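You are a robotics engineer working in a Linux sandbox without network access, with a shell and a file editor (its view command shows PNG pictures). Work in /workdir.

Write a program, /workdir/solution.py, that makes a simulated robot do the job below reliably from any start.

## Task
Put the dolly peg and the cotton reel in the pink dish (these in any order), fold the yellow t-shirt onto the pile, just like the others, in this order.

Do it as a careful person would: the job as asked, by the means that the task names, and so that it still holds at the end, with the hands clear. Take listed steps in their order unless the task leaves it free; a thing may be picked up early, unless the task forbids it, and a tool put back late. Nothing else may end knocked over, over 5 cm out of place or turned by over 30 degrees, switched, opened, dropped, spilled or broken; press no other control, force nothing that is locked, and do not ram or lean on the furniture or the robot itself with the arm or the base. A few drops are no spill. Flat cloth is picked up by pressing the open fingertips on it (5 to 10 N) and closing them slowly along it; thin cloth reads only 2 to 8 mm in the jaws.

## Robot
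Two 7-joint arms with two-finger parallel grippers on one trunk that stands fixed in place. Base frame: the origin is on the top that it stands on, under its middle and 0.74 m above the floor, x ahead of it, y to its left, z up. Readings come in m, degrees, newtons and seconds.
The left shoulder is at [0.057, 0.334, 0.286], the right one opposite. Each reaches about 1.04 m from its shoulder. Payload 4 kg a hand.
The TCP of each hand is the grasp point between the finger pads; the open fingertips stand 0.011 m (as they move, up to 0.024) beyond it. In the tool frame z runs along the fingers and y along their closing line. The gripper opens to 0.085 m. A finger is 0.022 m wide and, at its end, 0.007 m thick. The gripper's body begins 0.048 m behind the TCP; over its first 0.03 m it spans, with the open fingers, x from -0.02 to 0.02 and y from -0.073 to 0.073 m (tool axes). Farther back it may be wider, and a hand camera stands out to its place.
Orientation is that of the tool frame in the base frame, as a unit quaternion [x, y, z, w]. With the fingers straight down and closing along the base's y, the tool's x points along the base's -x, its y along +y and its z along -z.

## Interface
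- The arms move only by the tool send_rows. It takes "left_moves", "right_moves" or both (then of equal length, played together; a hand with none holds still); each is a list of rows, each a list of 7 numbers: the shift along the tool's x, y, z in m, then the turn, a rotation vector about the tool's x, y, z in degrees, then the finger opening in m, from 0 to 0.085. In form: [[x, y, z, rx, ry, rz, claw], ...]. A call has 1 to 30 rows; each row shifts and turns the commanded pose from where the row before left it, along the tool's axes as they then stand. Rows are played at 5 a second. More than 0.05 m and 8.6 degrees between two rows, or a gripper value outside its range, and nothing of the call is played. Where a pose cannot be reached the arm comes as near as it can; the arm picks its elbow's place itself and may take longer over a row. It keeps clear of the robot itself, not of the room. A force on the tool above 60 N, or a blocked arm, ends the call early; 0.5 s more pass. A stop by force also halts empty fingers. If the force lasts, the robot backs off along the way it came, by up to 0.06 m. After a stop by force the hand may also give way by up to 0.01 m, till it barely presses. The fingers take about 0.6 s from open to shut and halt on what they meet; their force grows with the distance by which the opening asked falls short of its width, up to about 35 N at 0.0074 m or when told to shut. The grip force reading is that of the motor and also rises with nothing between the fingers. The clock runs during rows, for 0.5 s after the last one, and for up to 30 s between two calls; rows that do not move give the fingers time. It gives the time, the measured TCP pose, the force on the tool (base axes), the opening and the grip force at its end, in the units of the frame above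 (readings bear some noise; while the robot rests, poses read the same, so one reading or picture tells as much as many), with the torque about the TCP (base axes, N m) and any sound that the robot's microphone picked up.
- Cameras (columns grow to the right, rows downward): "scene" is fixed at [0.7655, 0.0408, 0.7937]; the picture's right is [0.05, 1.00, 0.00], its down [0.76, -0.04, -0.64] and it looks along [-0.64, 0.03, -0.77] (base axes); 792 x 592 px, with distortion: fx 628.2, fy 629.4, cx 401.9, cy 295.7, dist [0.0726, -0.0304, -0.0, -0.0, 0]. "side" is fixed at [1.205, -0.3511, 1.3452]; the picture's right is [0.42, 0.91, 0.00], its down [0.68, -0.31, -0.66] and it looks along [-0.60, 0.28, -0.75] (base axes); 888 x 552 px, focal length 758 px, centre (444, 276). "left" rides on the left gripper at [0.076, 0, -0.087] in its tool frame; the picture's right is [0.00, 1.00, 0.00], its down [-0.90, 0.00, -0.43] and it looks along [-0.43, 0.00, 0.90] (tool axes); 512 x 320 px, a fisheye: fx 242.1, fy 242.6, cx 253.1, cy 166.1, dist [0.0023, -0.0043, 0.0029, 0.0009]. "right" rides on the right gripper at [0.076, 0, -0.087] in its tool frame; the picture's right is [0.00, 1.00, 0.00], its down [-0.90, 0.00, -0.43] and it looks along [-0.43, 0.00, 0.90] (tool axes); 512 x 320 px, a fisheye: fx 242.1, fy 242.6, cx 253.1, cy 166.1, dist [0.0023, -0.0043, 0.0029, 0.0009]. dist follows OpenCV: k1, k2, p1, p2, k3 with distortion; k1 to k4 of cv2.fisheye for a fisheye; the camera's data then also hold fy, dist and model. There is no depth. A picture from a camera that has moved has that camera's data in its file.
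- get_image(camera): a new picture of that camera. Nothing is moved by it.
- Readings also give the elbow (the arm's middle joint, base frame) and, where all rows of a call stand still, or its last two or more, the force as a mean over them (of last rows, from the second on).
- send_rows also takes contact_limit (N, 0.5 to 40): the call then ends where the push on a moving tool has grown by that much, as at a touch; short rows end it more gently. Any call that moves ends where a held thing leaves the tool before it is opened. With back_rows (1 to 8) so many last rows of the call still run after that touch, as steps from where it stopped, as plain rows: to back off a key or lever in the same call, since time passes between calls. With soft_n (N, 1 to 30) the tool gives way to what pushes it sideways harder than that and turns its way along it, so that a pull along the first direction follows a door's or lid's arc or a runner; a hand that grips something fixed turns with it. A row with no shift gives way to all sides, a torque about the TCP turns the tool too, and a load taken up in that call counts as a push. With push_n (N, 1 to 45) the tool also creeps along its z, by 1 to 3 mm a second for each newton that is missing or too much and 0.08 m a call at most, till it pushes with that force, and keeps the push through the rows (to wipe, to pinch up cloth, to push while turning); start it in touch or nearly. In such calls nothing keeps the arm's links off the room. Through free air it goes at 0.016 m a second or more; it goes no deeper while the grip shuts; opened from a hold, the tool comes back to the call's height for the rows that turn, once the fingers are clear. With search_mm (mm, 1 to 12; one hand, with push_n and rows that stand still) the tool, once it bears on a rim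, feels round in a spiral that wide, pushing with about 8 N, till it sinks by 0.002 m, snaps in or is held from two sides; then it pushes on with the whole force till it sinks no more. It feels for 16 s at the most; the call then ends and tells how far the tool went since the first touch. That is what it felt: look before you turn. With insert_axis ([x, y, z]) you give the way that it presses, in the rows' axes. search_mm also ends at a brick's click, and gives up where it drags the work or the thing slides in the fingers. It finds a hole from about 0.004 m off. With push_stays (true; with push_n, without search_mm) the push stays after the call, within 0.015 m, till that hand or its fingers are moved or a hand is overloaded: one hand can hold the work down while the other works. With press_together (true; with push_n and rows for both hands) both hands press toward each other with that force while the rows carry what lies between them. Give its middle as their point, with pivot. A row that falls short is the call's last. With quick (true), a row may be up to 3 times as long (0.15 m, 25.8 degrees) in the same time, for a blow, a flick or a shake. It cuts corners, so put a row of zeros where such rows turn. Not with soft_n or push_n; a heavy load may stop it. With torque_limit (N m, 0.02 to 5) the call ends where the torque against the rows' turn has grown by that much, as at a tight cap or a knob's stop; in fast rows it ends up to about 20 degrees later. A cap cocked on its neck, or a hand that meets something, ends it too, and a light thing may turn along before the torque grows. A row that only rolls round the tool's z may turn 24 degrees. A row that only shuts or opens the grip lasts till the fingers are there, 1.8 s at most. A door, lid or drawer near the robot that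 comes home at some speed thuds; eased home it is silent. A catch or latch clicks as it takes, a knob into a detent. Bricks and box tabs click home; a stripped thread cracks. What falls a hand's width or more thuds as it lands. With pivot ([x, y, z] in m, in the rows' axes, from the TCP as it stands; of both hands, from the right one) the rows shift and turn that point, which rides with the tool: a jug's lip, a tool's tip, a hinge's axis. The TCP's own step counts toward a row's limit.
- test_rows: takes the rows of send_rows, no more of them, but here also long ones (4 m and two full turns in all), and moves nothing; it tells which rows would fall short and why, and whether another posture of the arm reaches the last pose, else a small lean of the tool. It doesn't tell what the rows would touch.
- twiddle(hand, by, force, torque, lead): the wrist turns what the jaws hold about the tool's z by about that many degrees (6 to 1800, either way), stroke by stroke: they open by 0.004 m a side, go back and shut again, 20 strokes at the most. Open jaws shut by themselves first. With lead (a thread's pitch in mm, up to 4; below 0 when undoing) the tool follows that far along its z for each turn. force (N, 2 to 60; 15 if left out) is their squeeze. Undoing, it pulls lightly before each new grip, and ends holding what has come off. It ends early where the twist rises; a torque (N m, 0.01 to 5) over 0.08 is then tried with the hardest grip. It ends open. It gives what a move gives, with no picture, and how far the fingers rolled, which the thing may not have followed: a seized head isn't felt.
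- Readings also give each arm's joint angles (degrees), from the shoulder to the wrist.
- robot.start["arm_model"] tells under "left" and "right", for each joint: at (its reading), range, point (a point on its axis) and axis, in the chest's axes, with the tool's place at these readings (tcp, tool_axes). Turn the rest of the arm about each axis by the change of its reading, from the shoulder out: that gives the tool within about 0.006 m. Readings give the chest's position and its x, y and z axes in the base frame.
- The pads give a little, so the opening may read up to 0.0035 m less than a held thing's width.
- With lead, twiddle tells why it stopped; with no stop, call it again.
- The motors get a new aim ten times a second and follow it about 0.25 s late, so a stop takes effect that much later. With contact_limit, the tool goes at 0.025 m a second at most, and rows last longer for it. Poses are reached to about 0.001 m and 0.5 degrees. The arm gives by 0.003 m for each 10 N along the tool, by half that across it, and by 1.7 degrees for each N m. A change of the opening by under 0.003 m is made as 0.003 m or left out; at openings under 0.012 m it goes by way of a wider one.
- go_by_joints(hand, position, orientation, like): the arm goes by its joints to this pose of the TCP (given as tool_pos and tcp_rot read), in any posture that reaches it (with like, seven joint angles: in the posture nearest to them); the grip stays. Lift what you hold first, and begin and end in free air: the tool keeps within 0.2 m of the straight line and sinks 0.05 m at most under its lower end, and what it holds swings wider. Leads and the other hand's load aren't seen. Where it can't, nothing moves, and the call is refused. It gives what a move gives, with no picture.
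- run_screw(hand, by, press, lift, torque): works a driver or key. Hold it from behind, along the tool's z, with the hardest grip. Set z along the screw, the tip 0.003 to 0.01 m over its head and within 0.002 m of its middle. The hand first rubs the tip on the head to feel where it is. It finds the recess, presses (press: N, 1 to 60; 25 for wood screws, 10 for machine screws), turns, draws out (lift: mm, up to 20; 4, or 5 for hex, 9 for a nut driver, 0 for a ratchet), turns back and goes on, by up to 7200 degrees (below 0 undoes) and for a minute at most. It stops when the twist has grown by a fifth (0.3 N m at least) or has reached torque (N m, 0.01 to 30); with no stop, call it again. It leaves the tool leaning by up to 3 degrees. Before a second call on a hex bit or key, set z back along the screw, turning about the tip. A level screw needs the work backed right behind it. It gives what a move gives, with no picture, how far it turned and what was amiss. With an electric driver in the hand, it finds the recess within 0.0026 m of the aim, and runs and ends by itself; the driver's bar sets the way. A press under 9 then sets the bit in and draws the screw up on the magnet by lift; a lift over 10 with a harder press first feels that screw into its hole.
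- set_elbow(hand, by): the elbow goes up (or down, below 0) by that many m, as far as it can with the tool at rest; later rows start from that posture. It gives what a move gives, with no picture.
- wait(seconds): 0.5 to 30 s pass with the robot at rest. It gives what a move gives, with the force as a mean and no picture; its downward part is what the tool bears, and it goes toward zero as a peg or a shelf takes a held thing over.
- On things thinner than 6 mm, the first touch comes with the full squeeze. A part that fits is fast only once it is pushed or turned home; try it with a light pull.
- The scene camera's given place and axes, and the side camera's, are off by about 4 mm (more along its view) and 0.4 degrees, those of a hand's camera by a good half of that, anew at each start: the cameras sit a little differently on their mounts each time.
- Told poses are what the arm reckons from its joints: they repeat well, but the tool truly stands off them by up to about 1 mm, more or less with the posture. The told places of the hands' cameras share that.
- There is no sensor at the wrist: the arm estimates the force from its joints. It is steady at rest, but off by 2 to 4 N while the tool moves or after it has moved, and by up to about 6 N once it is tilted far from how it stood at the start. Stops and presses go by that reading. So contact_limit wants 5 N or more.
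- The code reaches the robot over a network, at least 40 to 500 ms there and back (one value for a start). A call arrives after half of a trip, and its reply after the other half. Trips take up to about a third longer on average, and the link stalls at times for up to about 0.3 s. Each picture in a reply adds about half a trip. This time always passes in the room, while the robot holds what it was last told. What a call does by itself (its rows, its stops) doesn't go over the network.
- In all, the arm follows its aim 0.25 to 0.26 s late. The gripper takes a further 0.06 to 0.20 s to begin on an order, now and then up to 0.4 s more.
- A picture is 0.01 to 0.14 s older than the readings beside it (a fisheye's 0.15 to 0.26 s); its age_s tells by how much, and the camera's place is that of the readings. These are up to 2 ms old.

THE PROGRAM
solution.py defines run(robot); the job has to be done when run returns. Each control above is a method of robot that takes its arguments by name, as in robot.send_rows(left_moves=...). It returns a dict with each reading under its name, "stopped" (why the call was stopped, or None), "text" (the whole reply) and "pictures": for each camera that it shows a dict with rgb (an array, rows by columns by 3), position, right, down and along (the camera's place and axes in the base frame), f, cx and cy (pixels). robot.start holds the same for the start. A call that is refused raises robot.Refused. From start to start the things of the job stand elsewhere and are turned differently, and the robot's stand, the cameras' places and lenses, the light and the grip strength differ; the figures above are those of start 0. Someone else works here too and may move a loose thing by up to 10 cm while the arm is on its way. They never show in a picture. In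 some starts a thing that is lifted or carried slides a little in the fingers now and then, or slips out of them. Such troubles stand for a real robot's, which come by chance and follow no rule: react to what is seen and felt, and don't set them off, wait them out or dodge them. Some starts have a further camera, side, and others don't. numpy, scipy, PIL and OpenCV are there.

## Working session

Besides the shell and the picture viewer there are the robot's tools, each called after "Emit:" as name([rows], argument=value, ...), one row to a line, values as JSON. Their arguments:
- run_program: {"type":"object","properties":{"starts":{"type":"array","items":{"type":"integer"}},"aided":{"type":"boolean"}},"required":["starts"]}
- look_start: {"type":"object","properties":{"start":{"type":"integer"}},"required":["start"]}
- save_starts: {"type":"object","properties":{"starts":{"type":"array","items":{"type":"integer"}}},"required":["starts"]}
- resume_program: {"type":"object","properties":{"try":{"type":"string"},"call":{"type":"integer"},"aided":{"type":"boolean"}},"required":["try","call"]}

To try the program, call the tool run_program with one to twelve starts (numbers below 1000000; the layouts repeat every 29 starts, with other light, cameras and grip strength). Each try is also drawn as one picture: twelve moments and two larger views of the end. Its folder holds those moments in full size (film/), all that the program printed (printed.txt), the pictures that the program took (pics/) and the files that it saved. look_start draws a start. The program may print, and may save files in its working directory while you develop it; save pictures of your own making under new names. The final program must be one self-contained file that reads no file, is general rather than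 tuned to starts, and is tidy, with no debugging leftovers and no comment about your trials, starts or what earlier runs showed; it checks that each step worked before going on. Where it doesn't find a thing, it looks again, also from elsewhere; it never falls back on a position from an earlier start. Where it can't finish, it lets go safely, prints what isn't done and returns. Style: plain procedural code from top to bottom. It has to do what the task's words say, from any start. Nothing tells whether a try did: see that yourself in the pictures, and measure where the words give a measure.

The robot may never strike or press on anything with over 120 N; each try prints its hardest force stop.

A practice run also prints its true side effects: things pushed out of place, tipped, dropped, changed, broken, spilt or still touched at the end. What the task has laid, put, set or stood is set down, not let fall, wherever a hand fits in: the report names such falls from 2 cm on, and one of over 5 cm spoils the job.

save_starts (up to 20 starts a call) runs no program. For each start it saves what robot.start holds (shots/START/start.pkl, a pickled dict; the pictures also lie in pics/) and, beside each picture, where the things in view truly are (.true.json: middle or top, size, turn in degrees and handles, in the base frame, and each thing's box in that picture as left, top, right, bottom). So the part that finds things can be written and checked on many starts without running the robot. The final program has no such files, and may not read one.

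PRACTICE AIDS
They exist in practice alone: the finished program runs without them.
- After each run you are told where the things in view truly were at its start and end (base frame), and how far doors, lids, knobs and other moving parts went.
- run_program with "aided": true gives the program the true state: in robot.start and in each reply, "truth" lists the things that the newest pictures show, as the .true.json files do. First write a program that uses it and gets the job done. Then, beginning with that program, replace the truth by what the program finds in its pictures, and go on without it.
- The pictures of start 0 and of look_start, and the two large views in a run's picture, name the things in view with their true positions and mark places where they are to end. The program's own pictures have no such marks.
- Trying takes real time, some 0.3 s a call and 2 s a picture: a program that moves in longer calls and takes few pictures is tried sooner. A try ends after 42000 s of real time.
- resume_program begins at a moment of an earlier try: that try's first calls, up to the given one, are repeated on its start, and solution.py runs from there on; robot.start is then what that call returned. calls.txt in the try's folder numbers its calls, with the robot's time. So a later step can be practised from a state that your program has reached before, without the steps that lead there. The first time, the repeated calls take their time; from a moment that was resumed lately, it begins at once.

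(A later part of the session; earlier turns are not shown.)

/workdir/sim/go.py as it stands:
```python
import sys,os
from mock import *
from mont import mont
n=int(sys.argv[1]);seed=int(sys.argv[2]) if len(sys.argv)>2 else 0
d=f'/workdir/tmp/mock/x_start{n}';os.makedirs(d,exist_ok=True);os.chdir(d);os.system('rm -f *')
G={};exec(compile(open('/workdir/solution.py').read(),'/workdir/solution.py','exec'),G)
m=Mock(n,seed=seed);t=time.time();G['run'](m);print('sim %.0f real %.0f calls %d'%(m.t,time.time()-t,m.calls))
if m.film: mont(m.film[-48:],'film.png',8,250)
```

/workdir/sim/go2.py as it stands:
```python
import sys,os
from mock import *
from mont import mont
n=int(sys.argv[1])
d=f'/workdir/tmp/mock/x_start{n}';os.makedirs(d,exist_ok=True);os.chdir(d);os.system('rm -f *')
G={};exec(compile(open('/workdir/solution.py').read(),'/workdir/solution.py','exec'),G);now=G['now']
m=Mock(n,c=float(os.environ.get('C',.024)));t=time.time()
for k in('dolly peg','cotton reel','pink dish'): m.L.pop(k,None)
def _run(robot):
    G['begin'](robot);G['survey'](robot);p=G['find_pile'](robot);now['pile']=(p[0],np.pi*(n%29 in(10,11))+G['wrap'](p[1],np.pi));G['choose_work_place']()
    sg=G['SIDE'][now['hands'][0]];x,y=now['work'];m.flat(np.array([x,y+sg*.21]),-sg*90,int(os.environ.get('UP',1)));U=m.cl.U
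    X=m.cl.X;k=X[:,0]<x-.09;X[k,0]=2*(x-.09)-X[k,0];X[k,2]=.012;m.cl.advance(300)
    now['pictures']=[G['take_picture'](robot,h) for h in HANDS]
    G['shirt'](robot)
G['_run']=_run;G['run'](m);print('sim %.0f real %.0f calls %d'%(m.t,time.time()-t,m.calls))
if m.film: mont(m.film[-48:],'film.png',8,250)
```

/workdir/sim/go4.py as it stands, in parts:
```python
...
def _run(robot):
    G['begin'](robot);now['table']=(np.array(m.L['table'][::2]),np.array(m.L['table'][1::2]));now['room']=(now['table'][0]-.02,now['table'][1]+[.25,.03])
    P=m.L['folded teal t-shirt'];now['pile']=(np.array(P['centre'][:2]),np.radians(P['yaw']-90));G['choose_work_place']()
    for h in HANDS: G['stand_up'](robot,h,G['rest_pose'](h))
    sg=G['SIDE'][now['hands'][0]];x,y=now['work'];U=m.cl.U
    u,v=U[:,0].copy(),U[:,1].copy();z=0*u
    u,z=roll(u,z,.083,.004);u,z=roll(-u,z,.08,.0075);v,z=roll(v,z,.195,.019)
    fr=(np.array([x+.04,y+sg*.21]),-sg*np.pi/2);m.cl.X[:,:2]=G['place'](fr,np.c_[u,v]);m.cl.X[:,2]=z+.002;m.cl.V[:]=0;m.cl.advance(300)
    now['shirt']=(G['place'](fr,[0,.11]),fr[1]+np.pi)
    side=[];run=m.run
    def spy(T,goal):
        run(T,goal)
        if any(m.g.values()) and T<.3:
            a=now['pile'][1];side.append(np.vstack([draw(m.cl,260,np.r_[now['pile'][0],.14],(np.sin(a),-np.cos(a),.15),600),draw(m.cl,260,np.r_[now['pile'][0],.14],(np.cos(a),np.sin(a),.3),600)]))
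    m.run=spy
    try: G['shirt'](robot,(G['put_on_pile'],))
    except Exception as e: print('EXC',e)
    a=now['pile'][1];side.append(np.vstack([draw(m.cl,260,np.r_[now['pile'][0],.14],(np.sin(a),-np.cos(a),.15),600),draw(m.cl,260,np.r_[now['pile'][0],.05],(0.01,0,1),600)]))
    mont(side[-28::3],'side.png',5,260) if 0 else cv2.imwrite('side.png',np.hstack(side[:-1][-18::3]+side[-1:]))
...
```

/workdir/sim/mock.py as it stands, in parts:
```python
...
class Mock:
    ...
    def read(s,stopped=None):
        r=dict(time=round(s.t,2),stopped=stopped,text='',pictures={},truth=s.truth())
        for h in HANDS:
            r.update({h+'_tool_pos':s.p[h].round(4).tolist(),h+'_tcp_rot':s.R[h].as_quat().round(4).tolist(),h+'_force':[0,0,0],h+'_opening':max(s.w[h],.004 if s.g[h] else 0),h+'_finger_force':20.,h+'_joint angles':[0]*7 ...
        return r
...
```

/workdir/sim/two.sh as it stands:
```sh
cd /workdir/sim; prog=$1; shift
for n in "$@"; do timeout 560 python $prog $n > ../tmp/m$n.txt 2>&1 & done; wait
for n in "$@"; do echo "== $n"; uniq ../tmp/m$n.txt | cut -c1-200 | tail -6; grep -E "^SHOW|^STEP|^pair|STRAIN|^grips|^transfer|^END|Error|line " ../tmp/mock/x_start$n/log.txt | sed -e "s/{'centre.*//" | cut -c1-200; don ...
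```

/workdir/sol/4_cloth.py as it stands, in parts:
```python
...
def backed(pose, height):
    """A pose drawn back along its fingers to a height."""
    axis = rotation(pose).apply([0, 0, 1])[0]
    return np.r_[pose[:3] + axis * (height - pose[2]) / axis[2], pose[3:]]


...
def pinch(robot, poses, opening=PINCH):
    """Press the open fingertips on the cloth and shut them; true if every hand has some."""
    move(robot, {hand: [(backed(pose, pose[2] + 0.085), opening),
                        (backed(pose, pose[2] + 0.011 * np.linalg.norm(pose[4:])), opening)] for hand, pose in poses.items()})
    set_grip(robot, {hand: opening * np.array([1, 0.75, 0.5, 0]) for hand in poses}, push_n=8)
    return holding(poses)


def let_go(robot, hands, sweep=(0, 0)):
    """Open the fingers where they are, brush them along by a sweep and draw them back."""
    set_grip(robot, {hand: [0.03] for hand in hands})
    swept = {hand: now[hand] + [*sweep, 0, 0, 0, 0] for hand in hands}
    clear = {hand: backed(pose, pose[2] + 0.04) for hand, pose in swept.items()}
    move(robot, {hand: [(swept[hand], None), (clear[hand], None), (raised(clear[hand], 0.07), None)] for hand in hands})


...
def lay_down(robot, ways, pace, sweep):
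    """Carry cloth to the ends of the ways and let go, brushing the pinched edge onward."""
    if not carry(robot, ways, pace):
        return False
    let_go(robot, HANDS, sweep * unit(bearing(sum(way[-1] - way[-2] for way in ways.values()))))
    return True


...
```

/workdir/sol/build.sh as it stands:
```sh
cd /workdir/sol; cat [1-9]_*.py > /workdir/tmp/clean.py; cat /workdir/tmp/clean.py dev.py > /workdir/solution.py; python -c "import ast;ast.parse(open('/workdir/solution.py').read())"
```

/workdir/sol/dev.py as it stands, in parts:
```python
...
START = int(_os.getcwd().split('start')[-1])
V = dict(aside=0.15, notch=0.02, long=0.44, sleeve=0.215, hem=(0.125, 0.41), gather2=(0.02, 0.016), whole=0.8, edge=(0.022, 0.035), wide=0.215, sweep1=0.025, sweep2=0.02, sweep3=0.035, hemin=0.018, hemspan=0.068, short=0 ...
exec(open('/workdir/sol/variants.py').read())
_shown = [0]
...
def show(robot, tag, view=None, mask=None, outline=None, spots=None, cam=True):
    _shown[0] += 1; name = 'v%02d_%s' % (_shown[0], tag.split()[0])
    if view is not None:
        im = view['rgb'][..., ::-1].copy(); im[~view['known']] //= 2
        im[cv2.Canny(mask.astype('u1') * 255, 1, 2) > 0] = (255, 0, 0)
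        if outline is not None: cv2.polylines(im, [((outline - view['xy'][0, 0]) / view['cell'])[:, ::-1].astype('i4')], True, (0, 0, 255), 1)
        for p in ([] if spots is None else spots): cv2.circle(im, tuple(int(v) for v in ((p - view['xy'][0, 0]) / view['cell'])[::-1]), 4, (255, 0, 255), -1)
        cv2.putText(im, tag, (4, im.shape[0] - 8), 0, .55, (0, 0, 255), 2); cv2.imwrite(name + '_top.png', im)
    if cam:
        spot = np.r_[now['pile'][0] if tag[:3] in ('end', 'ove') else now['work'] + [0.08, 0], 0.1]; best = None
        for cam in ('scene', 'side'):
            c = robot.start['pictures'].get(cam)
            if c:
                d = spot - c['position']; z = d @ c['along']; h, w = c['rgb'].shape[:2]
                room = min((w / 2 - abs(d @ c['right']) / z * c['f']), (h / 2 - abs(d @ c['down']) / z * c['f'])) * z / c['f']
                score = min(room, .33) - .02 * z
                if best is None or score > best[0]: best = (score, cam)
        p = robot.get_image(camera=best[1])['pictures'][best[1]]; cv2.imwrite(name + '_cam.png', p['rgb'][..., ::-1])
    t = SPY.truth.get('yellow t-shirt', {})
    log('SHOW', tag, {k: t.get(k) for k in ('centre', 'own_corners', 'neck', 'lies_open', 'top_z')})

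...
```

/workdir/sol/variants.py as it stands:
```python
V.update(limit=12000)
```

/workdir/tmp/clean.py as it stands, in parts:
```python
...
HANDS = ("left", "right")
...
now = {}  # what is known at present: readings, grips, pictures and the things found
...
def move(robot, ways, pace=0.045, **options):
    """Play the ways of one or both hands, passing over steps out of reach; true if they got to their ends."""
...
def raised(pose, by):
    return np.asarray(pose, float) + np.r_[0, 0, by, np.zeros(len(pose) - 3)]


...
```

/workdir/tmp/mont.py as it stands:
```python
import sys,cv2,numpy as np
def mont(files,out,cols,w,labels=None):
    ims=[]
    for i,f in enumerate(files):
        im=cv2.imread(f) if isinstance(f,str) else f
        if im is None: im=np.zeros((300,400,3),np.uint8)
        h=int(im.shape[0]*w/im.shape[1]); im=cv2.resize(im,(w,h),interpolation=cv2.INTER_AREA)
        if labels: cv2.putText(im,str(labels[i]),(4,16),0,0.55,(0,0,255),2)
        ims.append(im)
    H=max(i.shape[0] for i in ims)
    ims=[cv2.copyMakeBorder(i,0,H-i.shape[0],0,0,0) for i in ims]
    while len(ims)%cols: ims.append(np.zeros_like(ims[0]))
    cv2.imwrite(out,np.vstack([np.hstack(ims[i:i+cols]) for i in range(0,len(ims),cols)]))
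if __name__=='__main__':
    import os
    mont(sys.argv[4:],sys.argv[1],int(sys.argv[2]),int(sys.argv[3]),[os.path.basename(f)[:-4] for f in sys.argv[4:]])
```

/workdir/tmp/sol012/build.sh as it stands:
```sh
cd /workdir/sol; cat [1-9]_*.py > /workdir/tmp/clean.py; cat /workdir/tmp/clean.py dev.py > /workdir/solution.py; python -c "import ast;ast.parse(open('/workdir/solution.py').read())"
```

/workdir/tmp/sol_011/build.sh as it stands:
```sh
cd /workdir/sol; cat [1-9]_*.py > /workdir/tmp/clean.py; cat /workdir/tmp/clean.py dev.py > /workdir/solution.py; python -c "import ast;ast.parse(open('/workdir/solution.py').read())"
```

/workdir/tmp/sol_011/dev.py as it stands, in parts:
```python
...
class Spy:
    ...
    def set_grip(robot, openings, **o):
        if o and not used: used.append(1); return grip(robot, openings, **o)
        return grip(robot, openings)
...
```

```bash
cd /workdir/sim && python - <<'E'
s=open('go2.py').read()
s=s.replace("    G['shirt'](robot)\n","    ok=G['fold_sides'](robot,*G['look_over'](robot,now['work']+[.06,0],.52));print('sides',ok)\n    ok=ok and G['fold_in_half'](robot);print('half',ok)\n    ok=ok and G['put_on_pile'](robot);print('put',ok)\n    print('neat',ok and G['lies_neatly'](robot))\n")
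open('go2.py','w').write(s)
s=open('go4.py').read()
s=s.replace("fr[1]+np.pi)\n","fr[1])\n").replace("try: G['shirt'](robot,(G['put_on_pile'],))","try: print('put',G['put_on_pile'](robot),G['lies_neatly'](robot))").replace("except Exception as e: print('EXC',e)","except ZeroDivisionError as e: print('EXC',e)")
open('go4.py','w').write(s)
E
cd /workdir; sed -i 's/"^SHOW|/"^LOOK|^AGAIN|^SHOW|/' sim/two.sh; sh sol/build.sh; time sh sim/two.sh go2.py 0 10
```

```text
== 0
sides True
half True
put True
neat False
sim 113 real 27 calls 44
SHOW side 1 0.86 0.00 0.335 
LOOK whole 0.97 up 1 edge 0.081 0.093 [0.237 0.085 0.133 0.403] -89.0
pair 0.13 left [ 0.467  0.145  0.008 -1.553  0.     0.   ] -> [ 0.273  0.145  0.018 -1.571] right [ 0.368 -0.175  0.008 -1.553  0.     0.   ] -> [ 0.183 -0.18   0.018 -1.571]
grips [0.215 0.085 0.125 0.41 ] goal (array([0.232, 0.23 ]), -1.5707963267948966)
SHOW laid 
SHOW side 1 0.85 0.00 0.336 
LOOK whole 0.96 up 0 edge 0.081 0.082 [0.238 0.085 0.132 0.404] -92.0
pair 0.06 left [ 0.467  0.117  0.008 -1.62   0.    -0.   ] -> [ 0.287  0.13   0.018 -1.62 ] right [ 0.35  -0.198  0.008  1.522  0.     0.   ] -> [ 0.368 -0.195  0.018  1.522]
SHOW folded 0.171 0.409 1.01 
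pair 0.25 right [ 0.374 -0.196  0.01  -0.01  -0.07   0.001] -> [ 0.379  0.088  0.024 -0.01 ] left [ 0.24  -0.196  0.01  -3.152 -0.     0.   ] -> [ 0.243  0.089  0.024 -3.152]
SHOW folded 0.195 0.214 0.97 
pair 0.31 right [ 0.394  0.112  0.012 -0.066 -0.424 -0.062] -> [ 0.229  0.471  0.062 -1.623] left [ 0.256  0.121  0.012 -0.066 -0.076 -0.085] -> [ 0.236  0.61   0.062 -1.623]
SHOW lifted 0 937 
SHOW over 
SHOW end 0.215 0.221 0.89 
END [ 0.027  0.028  0.015 -0.024] 2.012229919433614
== 10
  !! overstretch 0.126 of 0.090
  !! overstretch 0.125 of 0.090
  !! overstretch 0.126 of 0.090
put True
neat True
sim 104 real 28 calls 37
SHOW side 1 0.89 0.00 0.336 
LOOK whole 0.97 up 1 edge 0.086 0.094 [0.238 0.084 0.131 0.403] -89.0
pair 0.13 left [ 0.505  0.486  0.008  1.588 -0.     0.   ] -> [0.311 0.485 0.018 1.571] right [ 0.404  0.165  0.008  1.588 -0.     0.   ] -> [0.221 0.16  0.018 1.571]
grips [0.215 0.085 0.125 0.41 ] goal (array([0.27, 0.57]), -1.5707963267948966)
SHOW laid 
SHOW side 1 0.89 0.00 0.336 
LOOK whole 0.95 up 0 edge 0.079 0.079 [0.238 0.084 0.134 0.404] -92.0
pair 0.09 left [0.499 0.457 0.008 1.518 0.    0.   ] -> [0.299 0.472 0.018 1.518] right [0.384 0.142 0.008 1.518 0.    0.   ] -> [0.376 0.146 0.018 1.518]
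SHOW folded 0.170 0.410 0.99 
pair 0.22 left [ 0.382  0.142  0.01  -0.    -0.14   0.   ] -> [ 0.392  0.219  0.024 -0.   ] right [ 0.256  0.144  0.01   3.142 -0.     0.   ] -> [0.256 0.219 0.024 3.142]
   STRAIN left 0.97 3 / 4 [ 0.393  0.24   0.134  0.    -0.018 -0.017]
   STRAIN right 0.97 3 / 4 [0.254 0.239 0.134 3.142 0.052 0.   ]
   STRAIN left 0.98 0 / 9 [ 0.393  0.24   0.134 -0.    -0.018 -0.017]
   STRAIN right 0.98 0 / 9 [0.254 0.239 0.134 3.142 0.052 0.   ]
SHOW folded 0.186 0.212 0.96 
pair 0.56 left [ 0.398  0.238  0.012  0.215 -0.322 -0.162] -> [0.258 0.007 0.062 1.518] right [ 0.273  0.244  0.012 -0.57  -0.049 -0.076] -> [ 0.252 -0.118  0.062  1.518]
   STRAIN left 1.21 8 / 11 [ 0.427  0.252  0.097  0.215 -0.322 -0.162]
   STRAIN right 1.21 8 / 11 [ 0.277  0.25   0.097 -0.57  -0.049 -0.076]
SHOW lifted 0 934 
SHOW over 
SHOW end 0.196 0.204 0.85 
END [ 0.018  0.014  0.007 -0.025] -3.581947326660136
real	0m29.631s
user	0m55.841s
sys	0m0.812s
```

```bash
cd /workdir; time sh sim/two.sh go.py 2 13 2>&1 | cut -c1-170 | head -120
```

```text
== 2
  !! overstretch 0.337 of 0.301
  !! overstretch 0.336 of 0.301
  !! overstretch 0.337 of 0.301
   put pink dish [ 0.116 -0.61   0.02 ]
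Not done: the t-shirt is not folded onto the pile
sim 800 real 244 calls 293
SHOW trail 0.257 
SHOW trail 0.405 
SHOW trail 0.408 
SHOW side -1 0.82 0.00 0.317 
LOOK whole 0.65 up 0 edge 0.244 -0.068 [0.241 0.083 0.102 0.368] 140.0
pair 0.03 right [ 0.465 -0.272  0.008 -0.698  0.     0.   ] -> [ 0.291 -0.509  0.018 -1.571] left [ 0.158 -0.195  0.008 -0.698  0.053 -0.045] -> [ 0.201 -0.184  0.018 -1.
grips [0.215 0.085 0.125 0.41 ] goal (array([ 0.25 , -0.594]), 1.5707963267948966)
SHOW laid 
SHOW side -1 0.71 0.00 0.278 
LOOK whole 0.72 up 1 edge 0.082 0.062 [0.23  0.082 0.057 0.3  ] 94.0
pair 0.10 right [ 0.468 -0.461  0.008 -1.501  0.     0.   ] -> [ 0.291 -0.509  0.018 -1.571] left [ 0.28  -0.257  0.008 -1.501  0.     0.   ] -> [ 0.201 -0.184  0.018 -1.
grips [0.215 0.085 0.125 0.41 ] goal (array([ 0.25 , -0.594]), 1.5707963267948966)
SHOW laid 
SHOW side -1 0.69 0.01 0.236 
SHOW side 1 0.44 1.00 0.213 
SHOW trail 0.278 
SHOW trail 0.269 
SHOW trail 0.306 
   STRAIN left 3.79 4 / 7 [ 0.165 -0.338  0.093 -1.272  0.082 -0.267]
   STRAIN left 3.37 0 / 25 [ 0.172 -0.36   0.002 -1.272  0.082 -0.267]
   STRAIN right 1.29 0 / 25 [ 0.33  -0.624  0.05  -2.246  0.026  0.015]
SHOW side -1 0.54 0.30 0.339 
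SHOW side 1 0.52 0.40 0.384 
SHOW trail 0.375 
SHOW trail 0.399 
SHOW trail 0.421 
SHOW side -1 0.56 0.48 0.231 
SHOW trail 0.397 
SHOW trail 0.359 
SHOW trail 0.379 
SHOW side -1 0.59 0.17 0.293 
LOOK whole 0.66 up 1 edge 0.144 -0.046 [0.227 0.097 0.124 0.371] 131.00000000000003
pair 0.04 right [ 0.434 -0.338  0.008 -0.855  0.     0.   ] -> [ 0.29  -0.509  0.018 -1.571] left [ 0.176 -0.198  0.008 -0.855  0.     0.   ] -> [ 0.201 -0.184  0.018 -1.
grips [0.214 0.085 0.125 0.41 ] goal (array([ 0.25 , -0.594]), 1.5707963267948966)
SHOW laid 
SHOW side -1 0.43 0.88 0.296 
SHOW side 1 0.63 0.06 0.228 
SHOW trail 0.317 
SHOW trail 0.309 
SHOW trail 0.443 
SHOW side -1 0.54 0.27 0.233 
SHOW side 1 0.57 0.35 0.312 
SHOW trail 0.383 
SHOW trail 0.400 
SHOW trail 0.381 
SHOW side -1 0.61 0.25 0.299 
LOOK whole 0.65 up 1 edge 0.142 -0.038 [0.228 0.077 0.136 0.362] 141.0
pair 0.03 right [ 0.425 -0.294  0.008 -0.681  0.     0.   ] -> [ 0.291 -0.509  0.018 -1.571] left [ 0.147 -0.187  0.008 -0.681  0.     0.   ] -> [ 0.201 -0.184  0.018 -1.
grips [0.215 0.085 0.125 0.41 ] goal (array([ 0.25 , -0.594]), 1.5707963267948966)
SHOW laid 
SHOW side -1 0.53 0.67 0.328 
SHOW side 1 0.56 0.42 0.211 
SHOW trail 0.397 
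SHOW trail 0.384 
SHOW trail 0.379 
AGAIN
== 13
  !! overstretch 0.335 of 0.300
  !! overstretch 0.336 of 0.300
  !! overstretch 0.337 of 0.300
   put pink dish [ 0.227 -0.391  0.02 ]
Not done: the t-shirt is not folded onto the pile
sim 851 real 231 calls 331
SHOW trail 0.288 
SHOW trail 0.353 
SHOW trail 0.399 
SHOW side 1 0.86 0.00 0.297 
LOOK whole 0.58 up 1 edge 0.230 -0.075 [0.239 0.08  0.14  0.36 ] -140.0
pair 0.23 left [ 0.463 -0.182  0.008  0.698 -0.053 -0.045] -> [0.301 0.058 0.018 1.571] right [ 0.184 -0.285  0.008  0.698 -0.374 -0.314] -> [ 0.211 -0.267  0.018  1.571]
grips [0.215 0.085 0.125 0.41 ] goal (array([0.26 , 0.143]), -1.5707963267948966)
SHOW laid 
   STRAIN right 1.39 6 / 18 [ 0.248 -0.257  0.56   1.571  0.237  0.157]
SHOW side 1 0.75 0.07 0.244 
LOOK whole 0.71 up 0 edge 0.076 0.026 [0.223 0.085 0.113 0.304] -94.0
pair 0.11 left [ 0.456 -0.004  0.008  1.501  0.     0.   ] -> [0.296 0.058 0.018 1.571] right [ 0.332 -0.214  0.008  1.501  0.     0.   ] -> [ 0.211 -0.267  0.018  1.571]
grips [0.21  0.085 0.125 0.41 ] goal (array([0.26 , 0.143]), -1.5707963267948966)
SHOW laid 
   STRAIN right 1.36 6 / 18 [ 0.248 -0.256  0.56   1.571  0.244  0.139]
SHOW side 1 0.80 0.00 0.279 
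LOOK whole 0.68 up 0 edge 0.042 -0.001 [0.235 0.084 0.11  0.334] -95.0
pair 0.24 left [ 0.427 -0.051  0.008 -1.658 -0.006 -0.07 ] -> [ 0.301  0.058  0.018 -1.571] right [ 0.28  -0.289  0.008  1.484 -0.037 -0.417] -> [ 0.211 -0.267  0.018  1.
grips [0.215 0.085 0.125 0.41 ] goal (array([0.26 , 0.143]), -1.5707963267948966)
SHOW laid 
   STRAIN right 1.35 6 / 18 [ 0.249 -0.257  0.56   1.571  0.243  0.159]
SHOW side 1 0.68 0.07 0.314 
LOOK whole 0.68 up 0 edge 0.062 0.010 [0.206 0.082 0.083 0.371] -100.0
pair 0.29 left [ 0.43  -0.051  0.008  1.396  0.     0.   ] -> [0.279 0.058 0.018 1.571] right [ 0.259 -0.315  0.008  1.396 -0.085 -0.481] -> [ 0.211 -0.267  0.018  1.571]
grips [0.193 0.085 0.125 0.41 ] goal (array([0.26 , 0.143]), -1.5707963267948966)
SHOW laid 
   STRAIN right 1.31 6 / 18 [ 0.251 -0.264  0.56   1.571  0.282  0.077]
SHOW side 1 0.84 0.00 0.318 
LOOK whole 0.72 up 0 edge 0.070 0.004 [0.236 0.08  0.069 0.35 ] -101.0
pair 0.23 left [ 0.458 -0.036  0.008 -1.763  0.    -0.   ] -> [ 0.301  0.058  0.018 -1.571] right [ 0.243 -0.27   0.008  1.379 -0.08  -0.411] -> [ 0.211 -0.267  0.018  1.
grips [0.215 0.085 0.125 0.41 ] goal (array([0.26 , 0.143]), -1.5707963267948966)
SHOW laid 
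   STRAIN right 1.39 6 / 18 [ 0.249 -0.258  0.56   1.571  0.234  0.13 ]
SHOW side 1 0.61 0.08 0.245 
LOOK whole 0.53 up 0 edge 0.072 -0.030 [0.218 0.103 0.134 0.334] -125.00000000000001
pair 0.31 left [ 0.391 -0.159  0.008  0.96  -0.16  -0.229] -> [0.291 0.058 0.018 1.571] right [ 0.19  -0.299  0.008  0.96  -0.32  -0.458] -> [ 0.211 -0.267  0.018  1.571]
grips [0.205 0.085 0.125 0.41 ] goal (array([0.26 , 0.143]), -1.5707963267948966)
SHOW laid 
   STRAIN right 1.38 6 / 18 [ 0.248 -0.257  0.56   1.571  0.238  0.153]
SHOW side 1 0.80 0.00 0.328 
LOOK whole 0.69 up 0 edge 0.089 -0.024 [0.236 0.077 0.098 0.374] -119.99999999999999
pair 0.32 left [ 0.454 -0.118  0.008  1.047  0.     0.   ] -> [0.301 0.058 0.018 1.571] right [ 0.185 -0.306  0.008  1.047 -0.314 -0.544] -> [ 0.211 -0.267  0.018  1.571]
grips [0.215 0.085 0.125 0.41 ] goal (array([0.26 , 0.143]), -1.5707963267948966)
SHOW laid 
   STRAIN right 1.36 6 / 18 [ 0.249 -0.259  0.56   1.571  0.314  0.049]
SHOW side 1 0.73 0.05 0.288 
LOOK whole 0.68 up 0 edge 0.089 -0.023 [0.216 0.112 0.071 0.362] -110.0
pair 0.30 left [ 0.43  -0.11   0.008  1.222  0.     0.   ] -> [0.289 0.058 0.018 1.571] right [ 0.209 -0.295  0.008  1.222 -0.191 -0.525] -> [ 0.211 -0.267  0.018  1.571]
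grips [0.203 0.085 0.125 0.41 ] goal (array([0.26 , 0.143]), -1.5707963267948966)
SHOW laid 
real	4m5.494s
user	7m44.633s
sys	0m0.926s
```

```bash
cd /workdir; sh sim/two.sh go4.py 0 7 | cut -c1-170; python -c "
import cv2,numpy as np
a=[cv2.imread(f'/workdir/tmp/mock/x_start{n}/side.png') for n in (0,7)]
cv2.imwrite('/workdir/tmp/o.png',np.vstack(a))"
```

```text
== 0
put True False
sim 28 real 23 calls 10
SHOW folded 0.172 0.210 0.99 
pair 1.53 right [ 0.329  0.173  0.012  0.    -0.559 -0.09 ] -> [ 0.231  0.481  0.062 -1.606] left [ 0.215  0.173  0.012 -0.785 -0.212  0.084] -> [ 0.235  0.595  0.062 -1.
   STRAIN right 8.26 7 / 10 [ 0.382  0.182  0.097  0.    -0.559 -0.09 ]
SHOW lifted 0 900 
SHOW over 
SHOW end 0.177 0.154 0.89 
END [ 0.008 -0.001  0.007 -0.063] 9.853339195251474
== 7
put True False
sim 27 real 24 calls 10
SHOW folded 0.172 0.210 0.99 
pair 1.50 right [ 0.329  0.173  0.012  0.    -0.559 -0.09 ] -> [ 0.279  0.352  0.062 -1.693] left [ 0.215  0.173  0.012 -0.785 -0.212  0.084] -> [ 0.293  0.465  0.062 -1.
   STRAIN right 8.26 7 / 10 [ 0.382  0.182  0.097  0.    -0.559 -0.09 ]
SHOW lifted 0 900 
SHOW over 
SHOW end 0.195 0.145 0.87 
END [ 0.026 -0.001  0.002 -0.072] 5.51212310791015
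```

View /workdir/tmp/o.png

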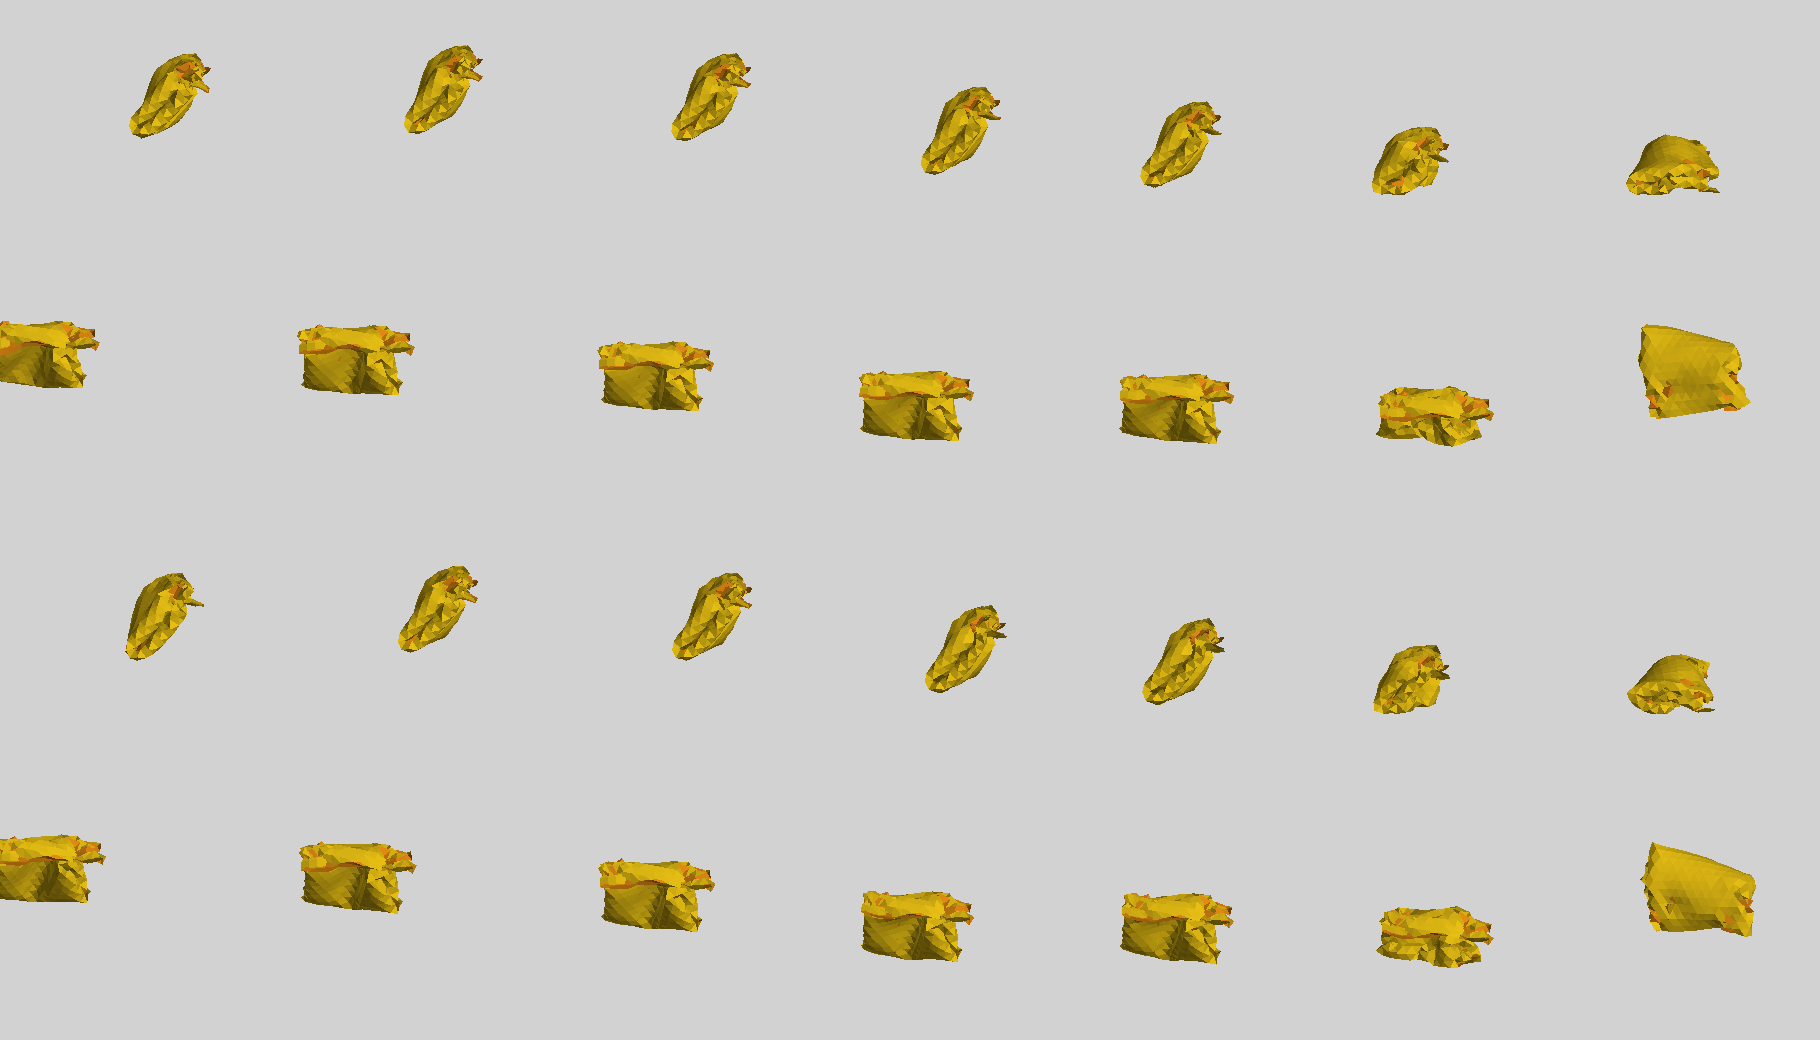

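```bash
cd /workdir/sol && python - <<'E'
s=open('4_cloth.py').read()
old=s[s.index("    move(robot, {hand: [(backed(pose, pose[2] + 0.085), opening),"):s.index("    set_grip(robot, {hand: opening * np.array")]
new="""    move(robot, {hand: [(raised(pose, 0.085), opening), (raised(pose, 0.011 * np.linalg.norm(pose[4:])), opening)]
                 for hand, pose in poses.items()})
"""
s=s.replace(old,new)
s=s.replace("""        return False
    let_go(robot, HANDS, sweep""","""        return False
    show(robot, 'down')
    let_go(robot, HANDS, sweep""")
open('4_cloth.py','w').write(s)
s=open('dev.py').read()
s=s.replace("now['pile'][0] if tag[:3] in ('end', 'ove') else","now['pile'][0] if tag[:3] in ('end', 'ove') or tag == 'down' and now['left'][2] > 0.045 else")
open('dev.py','w').write(s)
open('variants.py','w').write("""V.update(limit=11500)
if START in (1, 4, 11): V.update(short=0.04, grips=(0.033, 0.028, 0.04), tilt=0.14)
if START in (5, 7): V.update(short=0.035, grips=(0.026, 0.033, 0.04), open=0.06, tilt=0.21)
if START in (2, 6, 13, 4, 7, 22): V.update(sweep3=0.0)
""")
E
cd /workdir; sh sol/build.sh; sh sim/two.sh go2.py 0 2 | cut -c1-150 | grep -v pair
```

```text
== 0
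sides True
half True
put True
neat False
sim 115 real 21 calls 44
SHOW side 1 0.86 0.00 0.335 
LOOK whole 0.97 up 1 edge 0.081 0.093 [0.237 0.085 0.133 0.403] -89.0
grips [0.215 0.085 0.125 0.41 ] goal (array([0.232, 0.23 ]), -1.5707963267948966)
SHOW laid 
SHOW down 
SHOW side 1 0.85 0.00 0.336 
LOOK whole 0.96 up 0 edge 0.081 0.082 [0.238 0.085 0.132 0.404] -92.0
SHOW down 
SHOW folded 0.172 0.409 1.01 
SHOW down 
SHOW folded 0.191 0.214 0.96 
SHOW lifted 0 934 
SHOW over 
SHOW down 
SHOW end 0.212 0.168 0.98 
END [ 0.027 -0.029  0.014 -0.012] 3.000000000000017
== 2
sides True
half False
put False
neat False
sim 124 real 18 calls 44
SHOW side -1 0.82 0.00 0.338 
LOOK whole 0.97 up 1 edge 0.083 0.092 [0.221 0.077 0.133 0.403] 89.0
grips [0.208 0.085 0.125 0.41 ] goal (array([ 0.25 , -0.594]), 1.5707963267948966)
SHOW laid 
SHOW down 
SHOW side -1 0.86 0.00 0.335 
LOOK whole 0.93 up 0 edge 0.065 0.081 [0.239 0.087 0.135 0.405] 89.0
grips [0.215 0.085 0.125 0.41 ] goal (array([ 0.25 , -0.594]), 1.5707963267948966)
SHOW laid 
SHOW down 
SHOW side -1 0.83 0.00 0.337 
LOOK whole 0.96 up 1 edge 0.082 0.080 [0.225 0.079 0.135 0.404] 92.0
grips [0.212 0.085 0.125 0.41 ] goal (array([ 0.25 , -0.594]), 1.5707963267948966)
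SHOW laid 
SHOW down 
SHOW side -1 0.85 0.00 0.338 
LOOK whole 0.94 up 0 edge 0.070 0.079 [0.236 0.08  0.136 0.403] 90.0
SHOW down 
SHOW folded 0.238 0.407 0.96 
```

```bash
cd /workdir/tmp/mock/x_start2; ls v*top*; tail -32 log.txt | cut -c1-220; python -c "
import sys;sys.path.insert(0,'/workdir/tmp')
import cv2,glob,numpy as np
from mont import mont
mont([cv2.imread(f) for f in sorted(glob.glob('v*top.png'))[-3:]]+[cv2.imread(f) for f in sorted(glob.glob('v*cam.png'))[-3:]],'/workdir/tmp/o.png',3,500)"
```

```text
v01_side_top.png
v04_side_top.png
v07_side_top.png
v10_side_top.png
v12_folded_top.png
      r [0.1736, -0.5207, 0.1631] F[0, 0, 0] o0.03 g20.0 q[0, 0, 0, 0, 0, 0, 0]
59 t=109.0 real=17 look_over/fold_sides {'right_moves': 13, 'left_moves': 13}
      l [0.46, 0.26, 0.3839] F[0, 0, 0] o0.0 g20.0 q[0, 0, 0, 0, 0, 0, 0]
      r [0.3375, -0.3891, 0.4226] F[0, 0, 0] o0.0 g20.0 q[0, 0, 0, 0, 0, 0, 0]
60 t=109.3 real=17 take_picture/look_over/fold_sides {'camera': 'right'}
61 t=109.6 real=17 show/find_side/fold_sides {'camera': 'scene'}
SHOW side -1 0.85 0.00 0.338 {'centre': [0.267, -0.381, 0.005], 'own_corners': [[0.218, -0.158, 0.006], [0.381, -0.16, 0.002], [0.488, -0.503, 0.001], [0.339, -0.504, 0.006]], 'neck': [0.233, -0.563, 0.002], 'lies_open':
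LOOK whole 0.94 up 0 edge 0.070 0.079 [0.236 0.08  0.136 0.403] 90.0
pair 0.08 right [ 0.468 -0.498  0.008 -1.531  0.     0.   ] -> [ 0.298 -0.508  0.018 -1.531] left [ 0.368 -0.175  0.008 -1.531  0.     0.   ] -> [ 0.368 -0.178  0.018 -1.531]
62 t=113.0 real=17 pinch/fold_far_side/fold_sides {'right_moves': 14, 'left_moves': 14}
      l [0.3676, -0.1748, 0.0321] F[0, 0, 0] o0.04 g20.0 q[0, 0, 0, 0, 0, 0, 0]
      r [0.4677, -0.4979, 0.032] F[0, 0, 0] o0.04 g20.0 q[0, 0, 0, 0, 0, 0, 0]
63 t=114.8 real=17 pinch/fold_far_side/fold_sides {'right_moves': 4, 'left_moves': 4, 'push_n': 8}
      l [0.3676, -0.1748, 0.0255] F[0, 0, 0] o0.004 g20.0 q[0, 0, 0, 0, 0, 0, 0]
      r [0.4677, -0.4979, 0.0255] F[0, 0, 0] o0.004 g20.0 q[0, 0, 0, 0, 0, 0, 0]
64 t=117.6 real=18 carry/lay_down/fold_far_side {'right_moves': 11, 'left_moves': 11}
      l [0.3676, -0.1779, 0.042] F[0, 0, 0] o0.004 g20.0 q[0, 0, 0, 0, 0, 0, 0]
      r [0.2977, -0.5079, 0.042] F[0, 0, 0] o0.004 g20.0 q[0, 0, 0, 0, 0, 0, 0]
65 t=118.0 real=18 show/lay_down/fold_far_side/fold_sides {'camera': 'scene'}
SHOW down {'centre': [0.311, -0.374, 0.011], 'own_corners': [[0.268, -0.148, 0.005], [0.371, -0.164, 0.029], [0.3, -0.514, 0.022], [0.389, -0.486, 0.017]], 'neck': [0.297, -0.555, 0.002], 'lies_open': 0, 'top_z': 0.05819
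66 t=118.8 real=18 let_go/lay_down/fold_far_side {'left_moves': 1, 'right_moves': 1}
      l [0.3676, -0.1779, 0.042] F[0, 0, 0] o0.03 g20.0 q[0, 0, 0, 0, 0, 0, 0]
      r [0.2977, -0.5079, 0.042] F[0, 0, 0] o0.03 g20.0 q[0, 0, 0, 0, 0, 0, 0]
67 t=120.2 real=19 let_go/lay_down/fold_far_side {'left_moves': 4, 'right_moves': 4}
      l [0.3427, -0.1789, 0.152] F[0, 0, 0] o0.03 g20.0 q[0, 0, 0, 0, 0, 0, 0]
      r [0.2727, -0.5089, 0.152] F[0, 0, 0] o0.03 g20.0 q[0, 0, 0, 0, 0, 0, 0]
68 t=123.3 real=19 look_over/look_at_folded/fold_in_half {'right_moves': 12, 'left_moves': 12}
      l [0.4599, 0.2601, 0.384] F[0, 0, 0] o0.0 g20.0 q[0, 0, 0, 0, 0, 0, 0]
      r [0.3438, -0.3708, 0.403] F[0, 0, 0] o0.0 g20.0 q[0, 0, 0, 0, 0, 0, 0]
69 t=123.6 real=19 take_picture/look_over/look_at_folded/fold_in_half {'camera': 'right'}
70 t=123.9 real=19 show/look_at_folded/fold_in_half {'camera': 'scene'}
SHOW folded 0.238 0.407 0.96 {'centre': [0.323, -0.371, 0.006], 'own_corners': [[0.257, -0.147, 0.005], [0.46, -0.159, 0.002], [0.328, -0.439, 0.009], [0.391, -0.486, 0.006]], 'neck': [0.297, -0.555, 0.002], 'lies_open':
```

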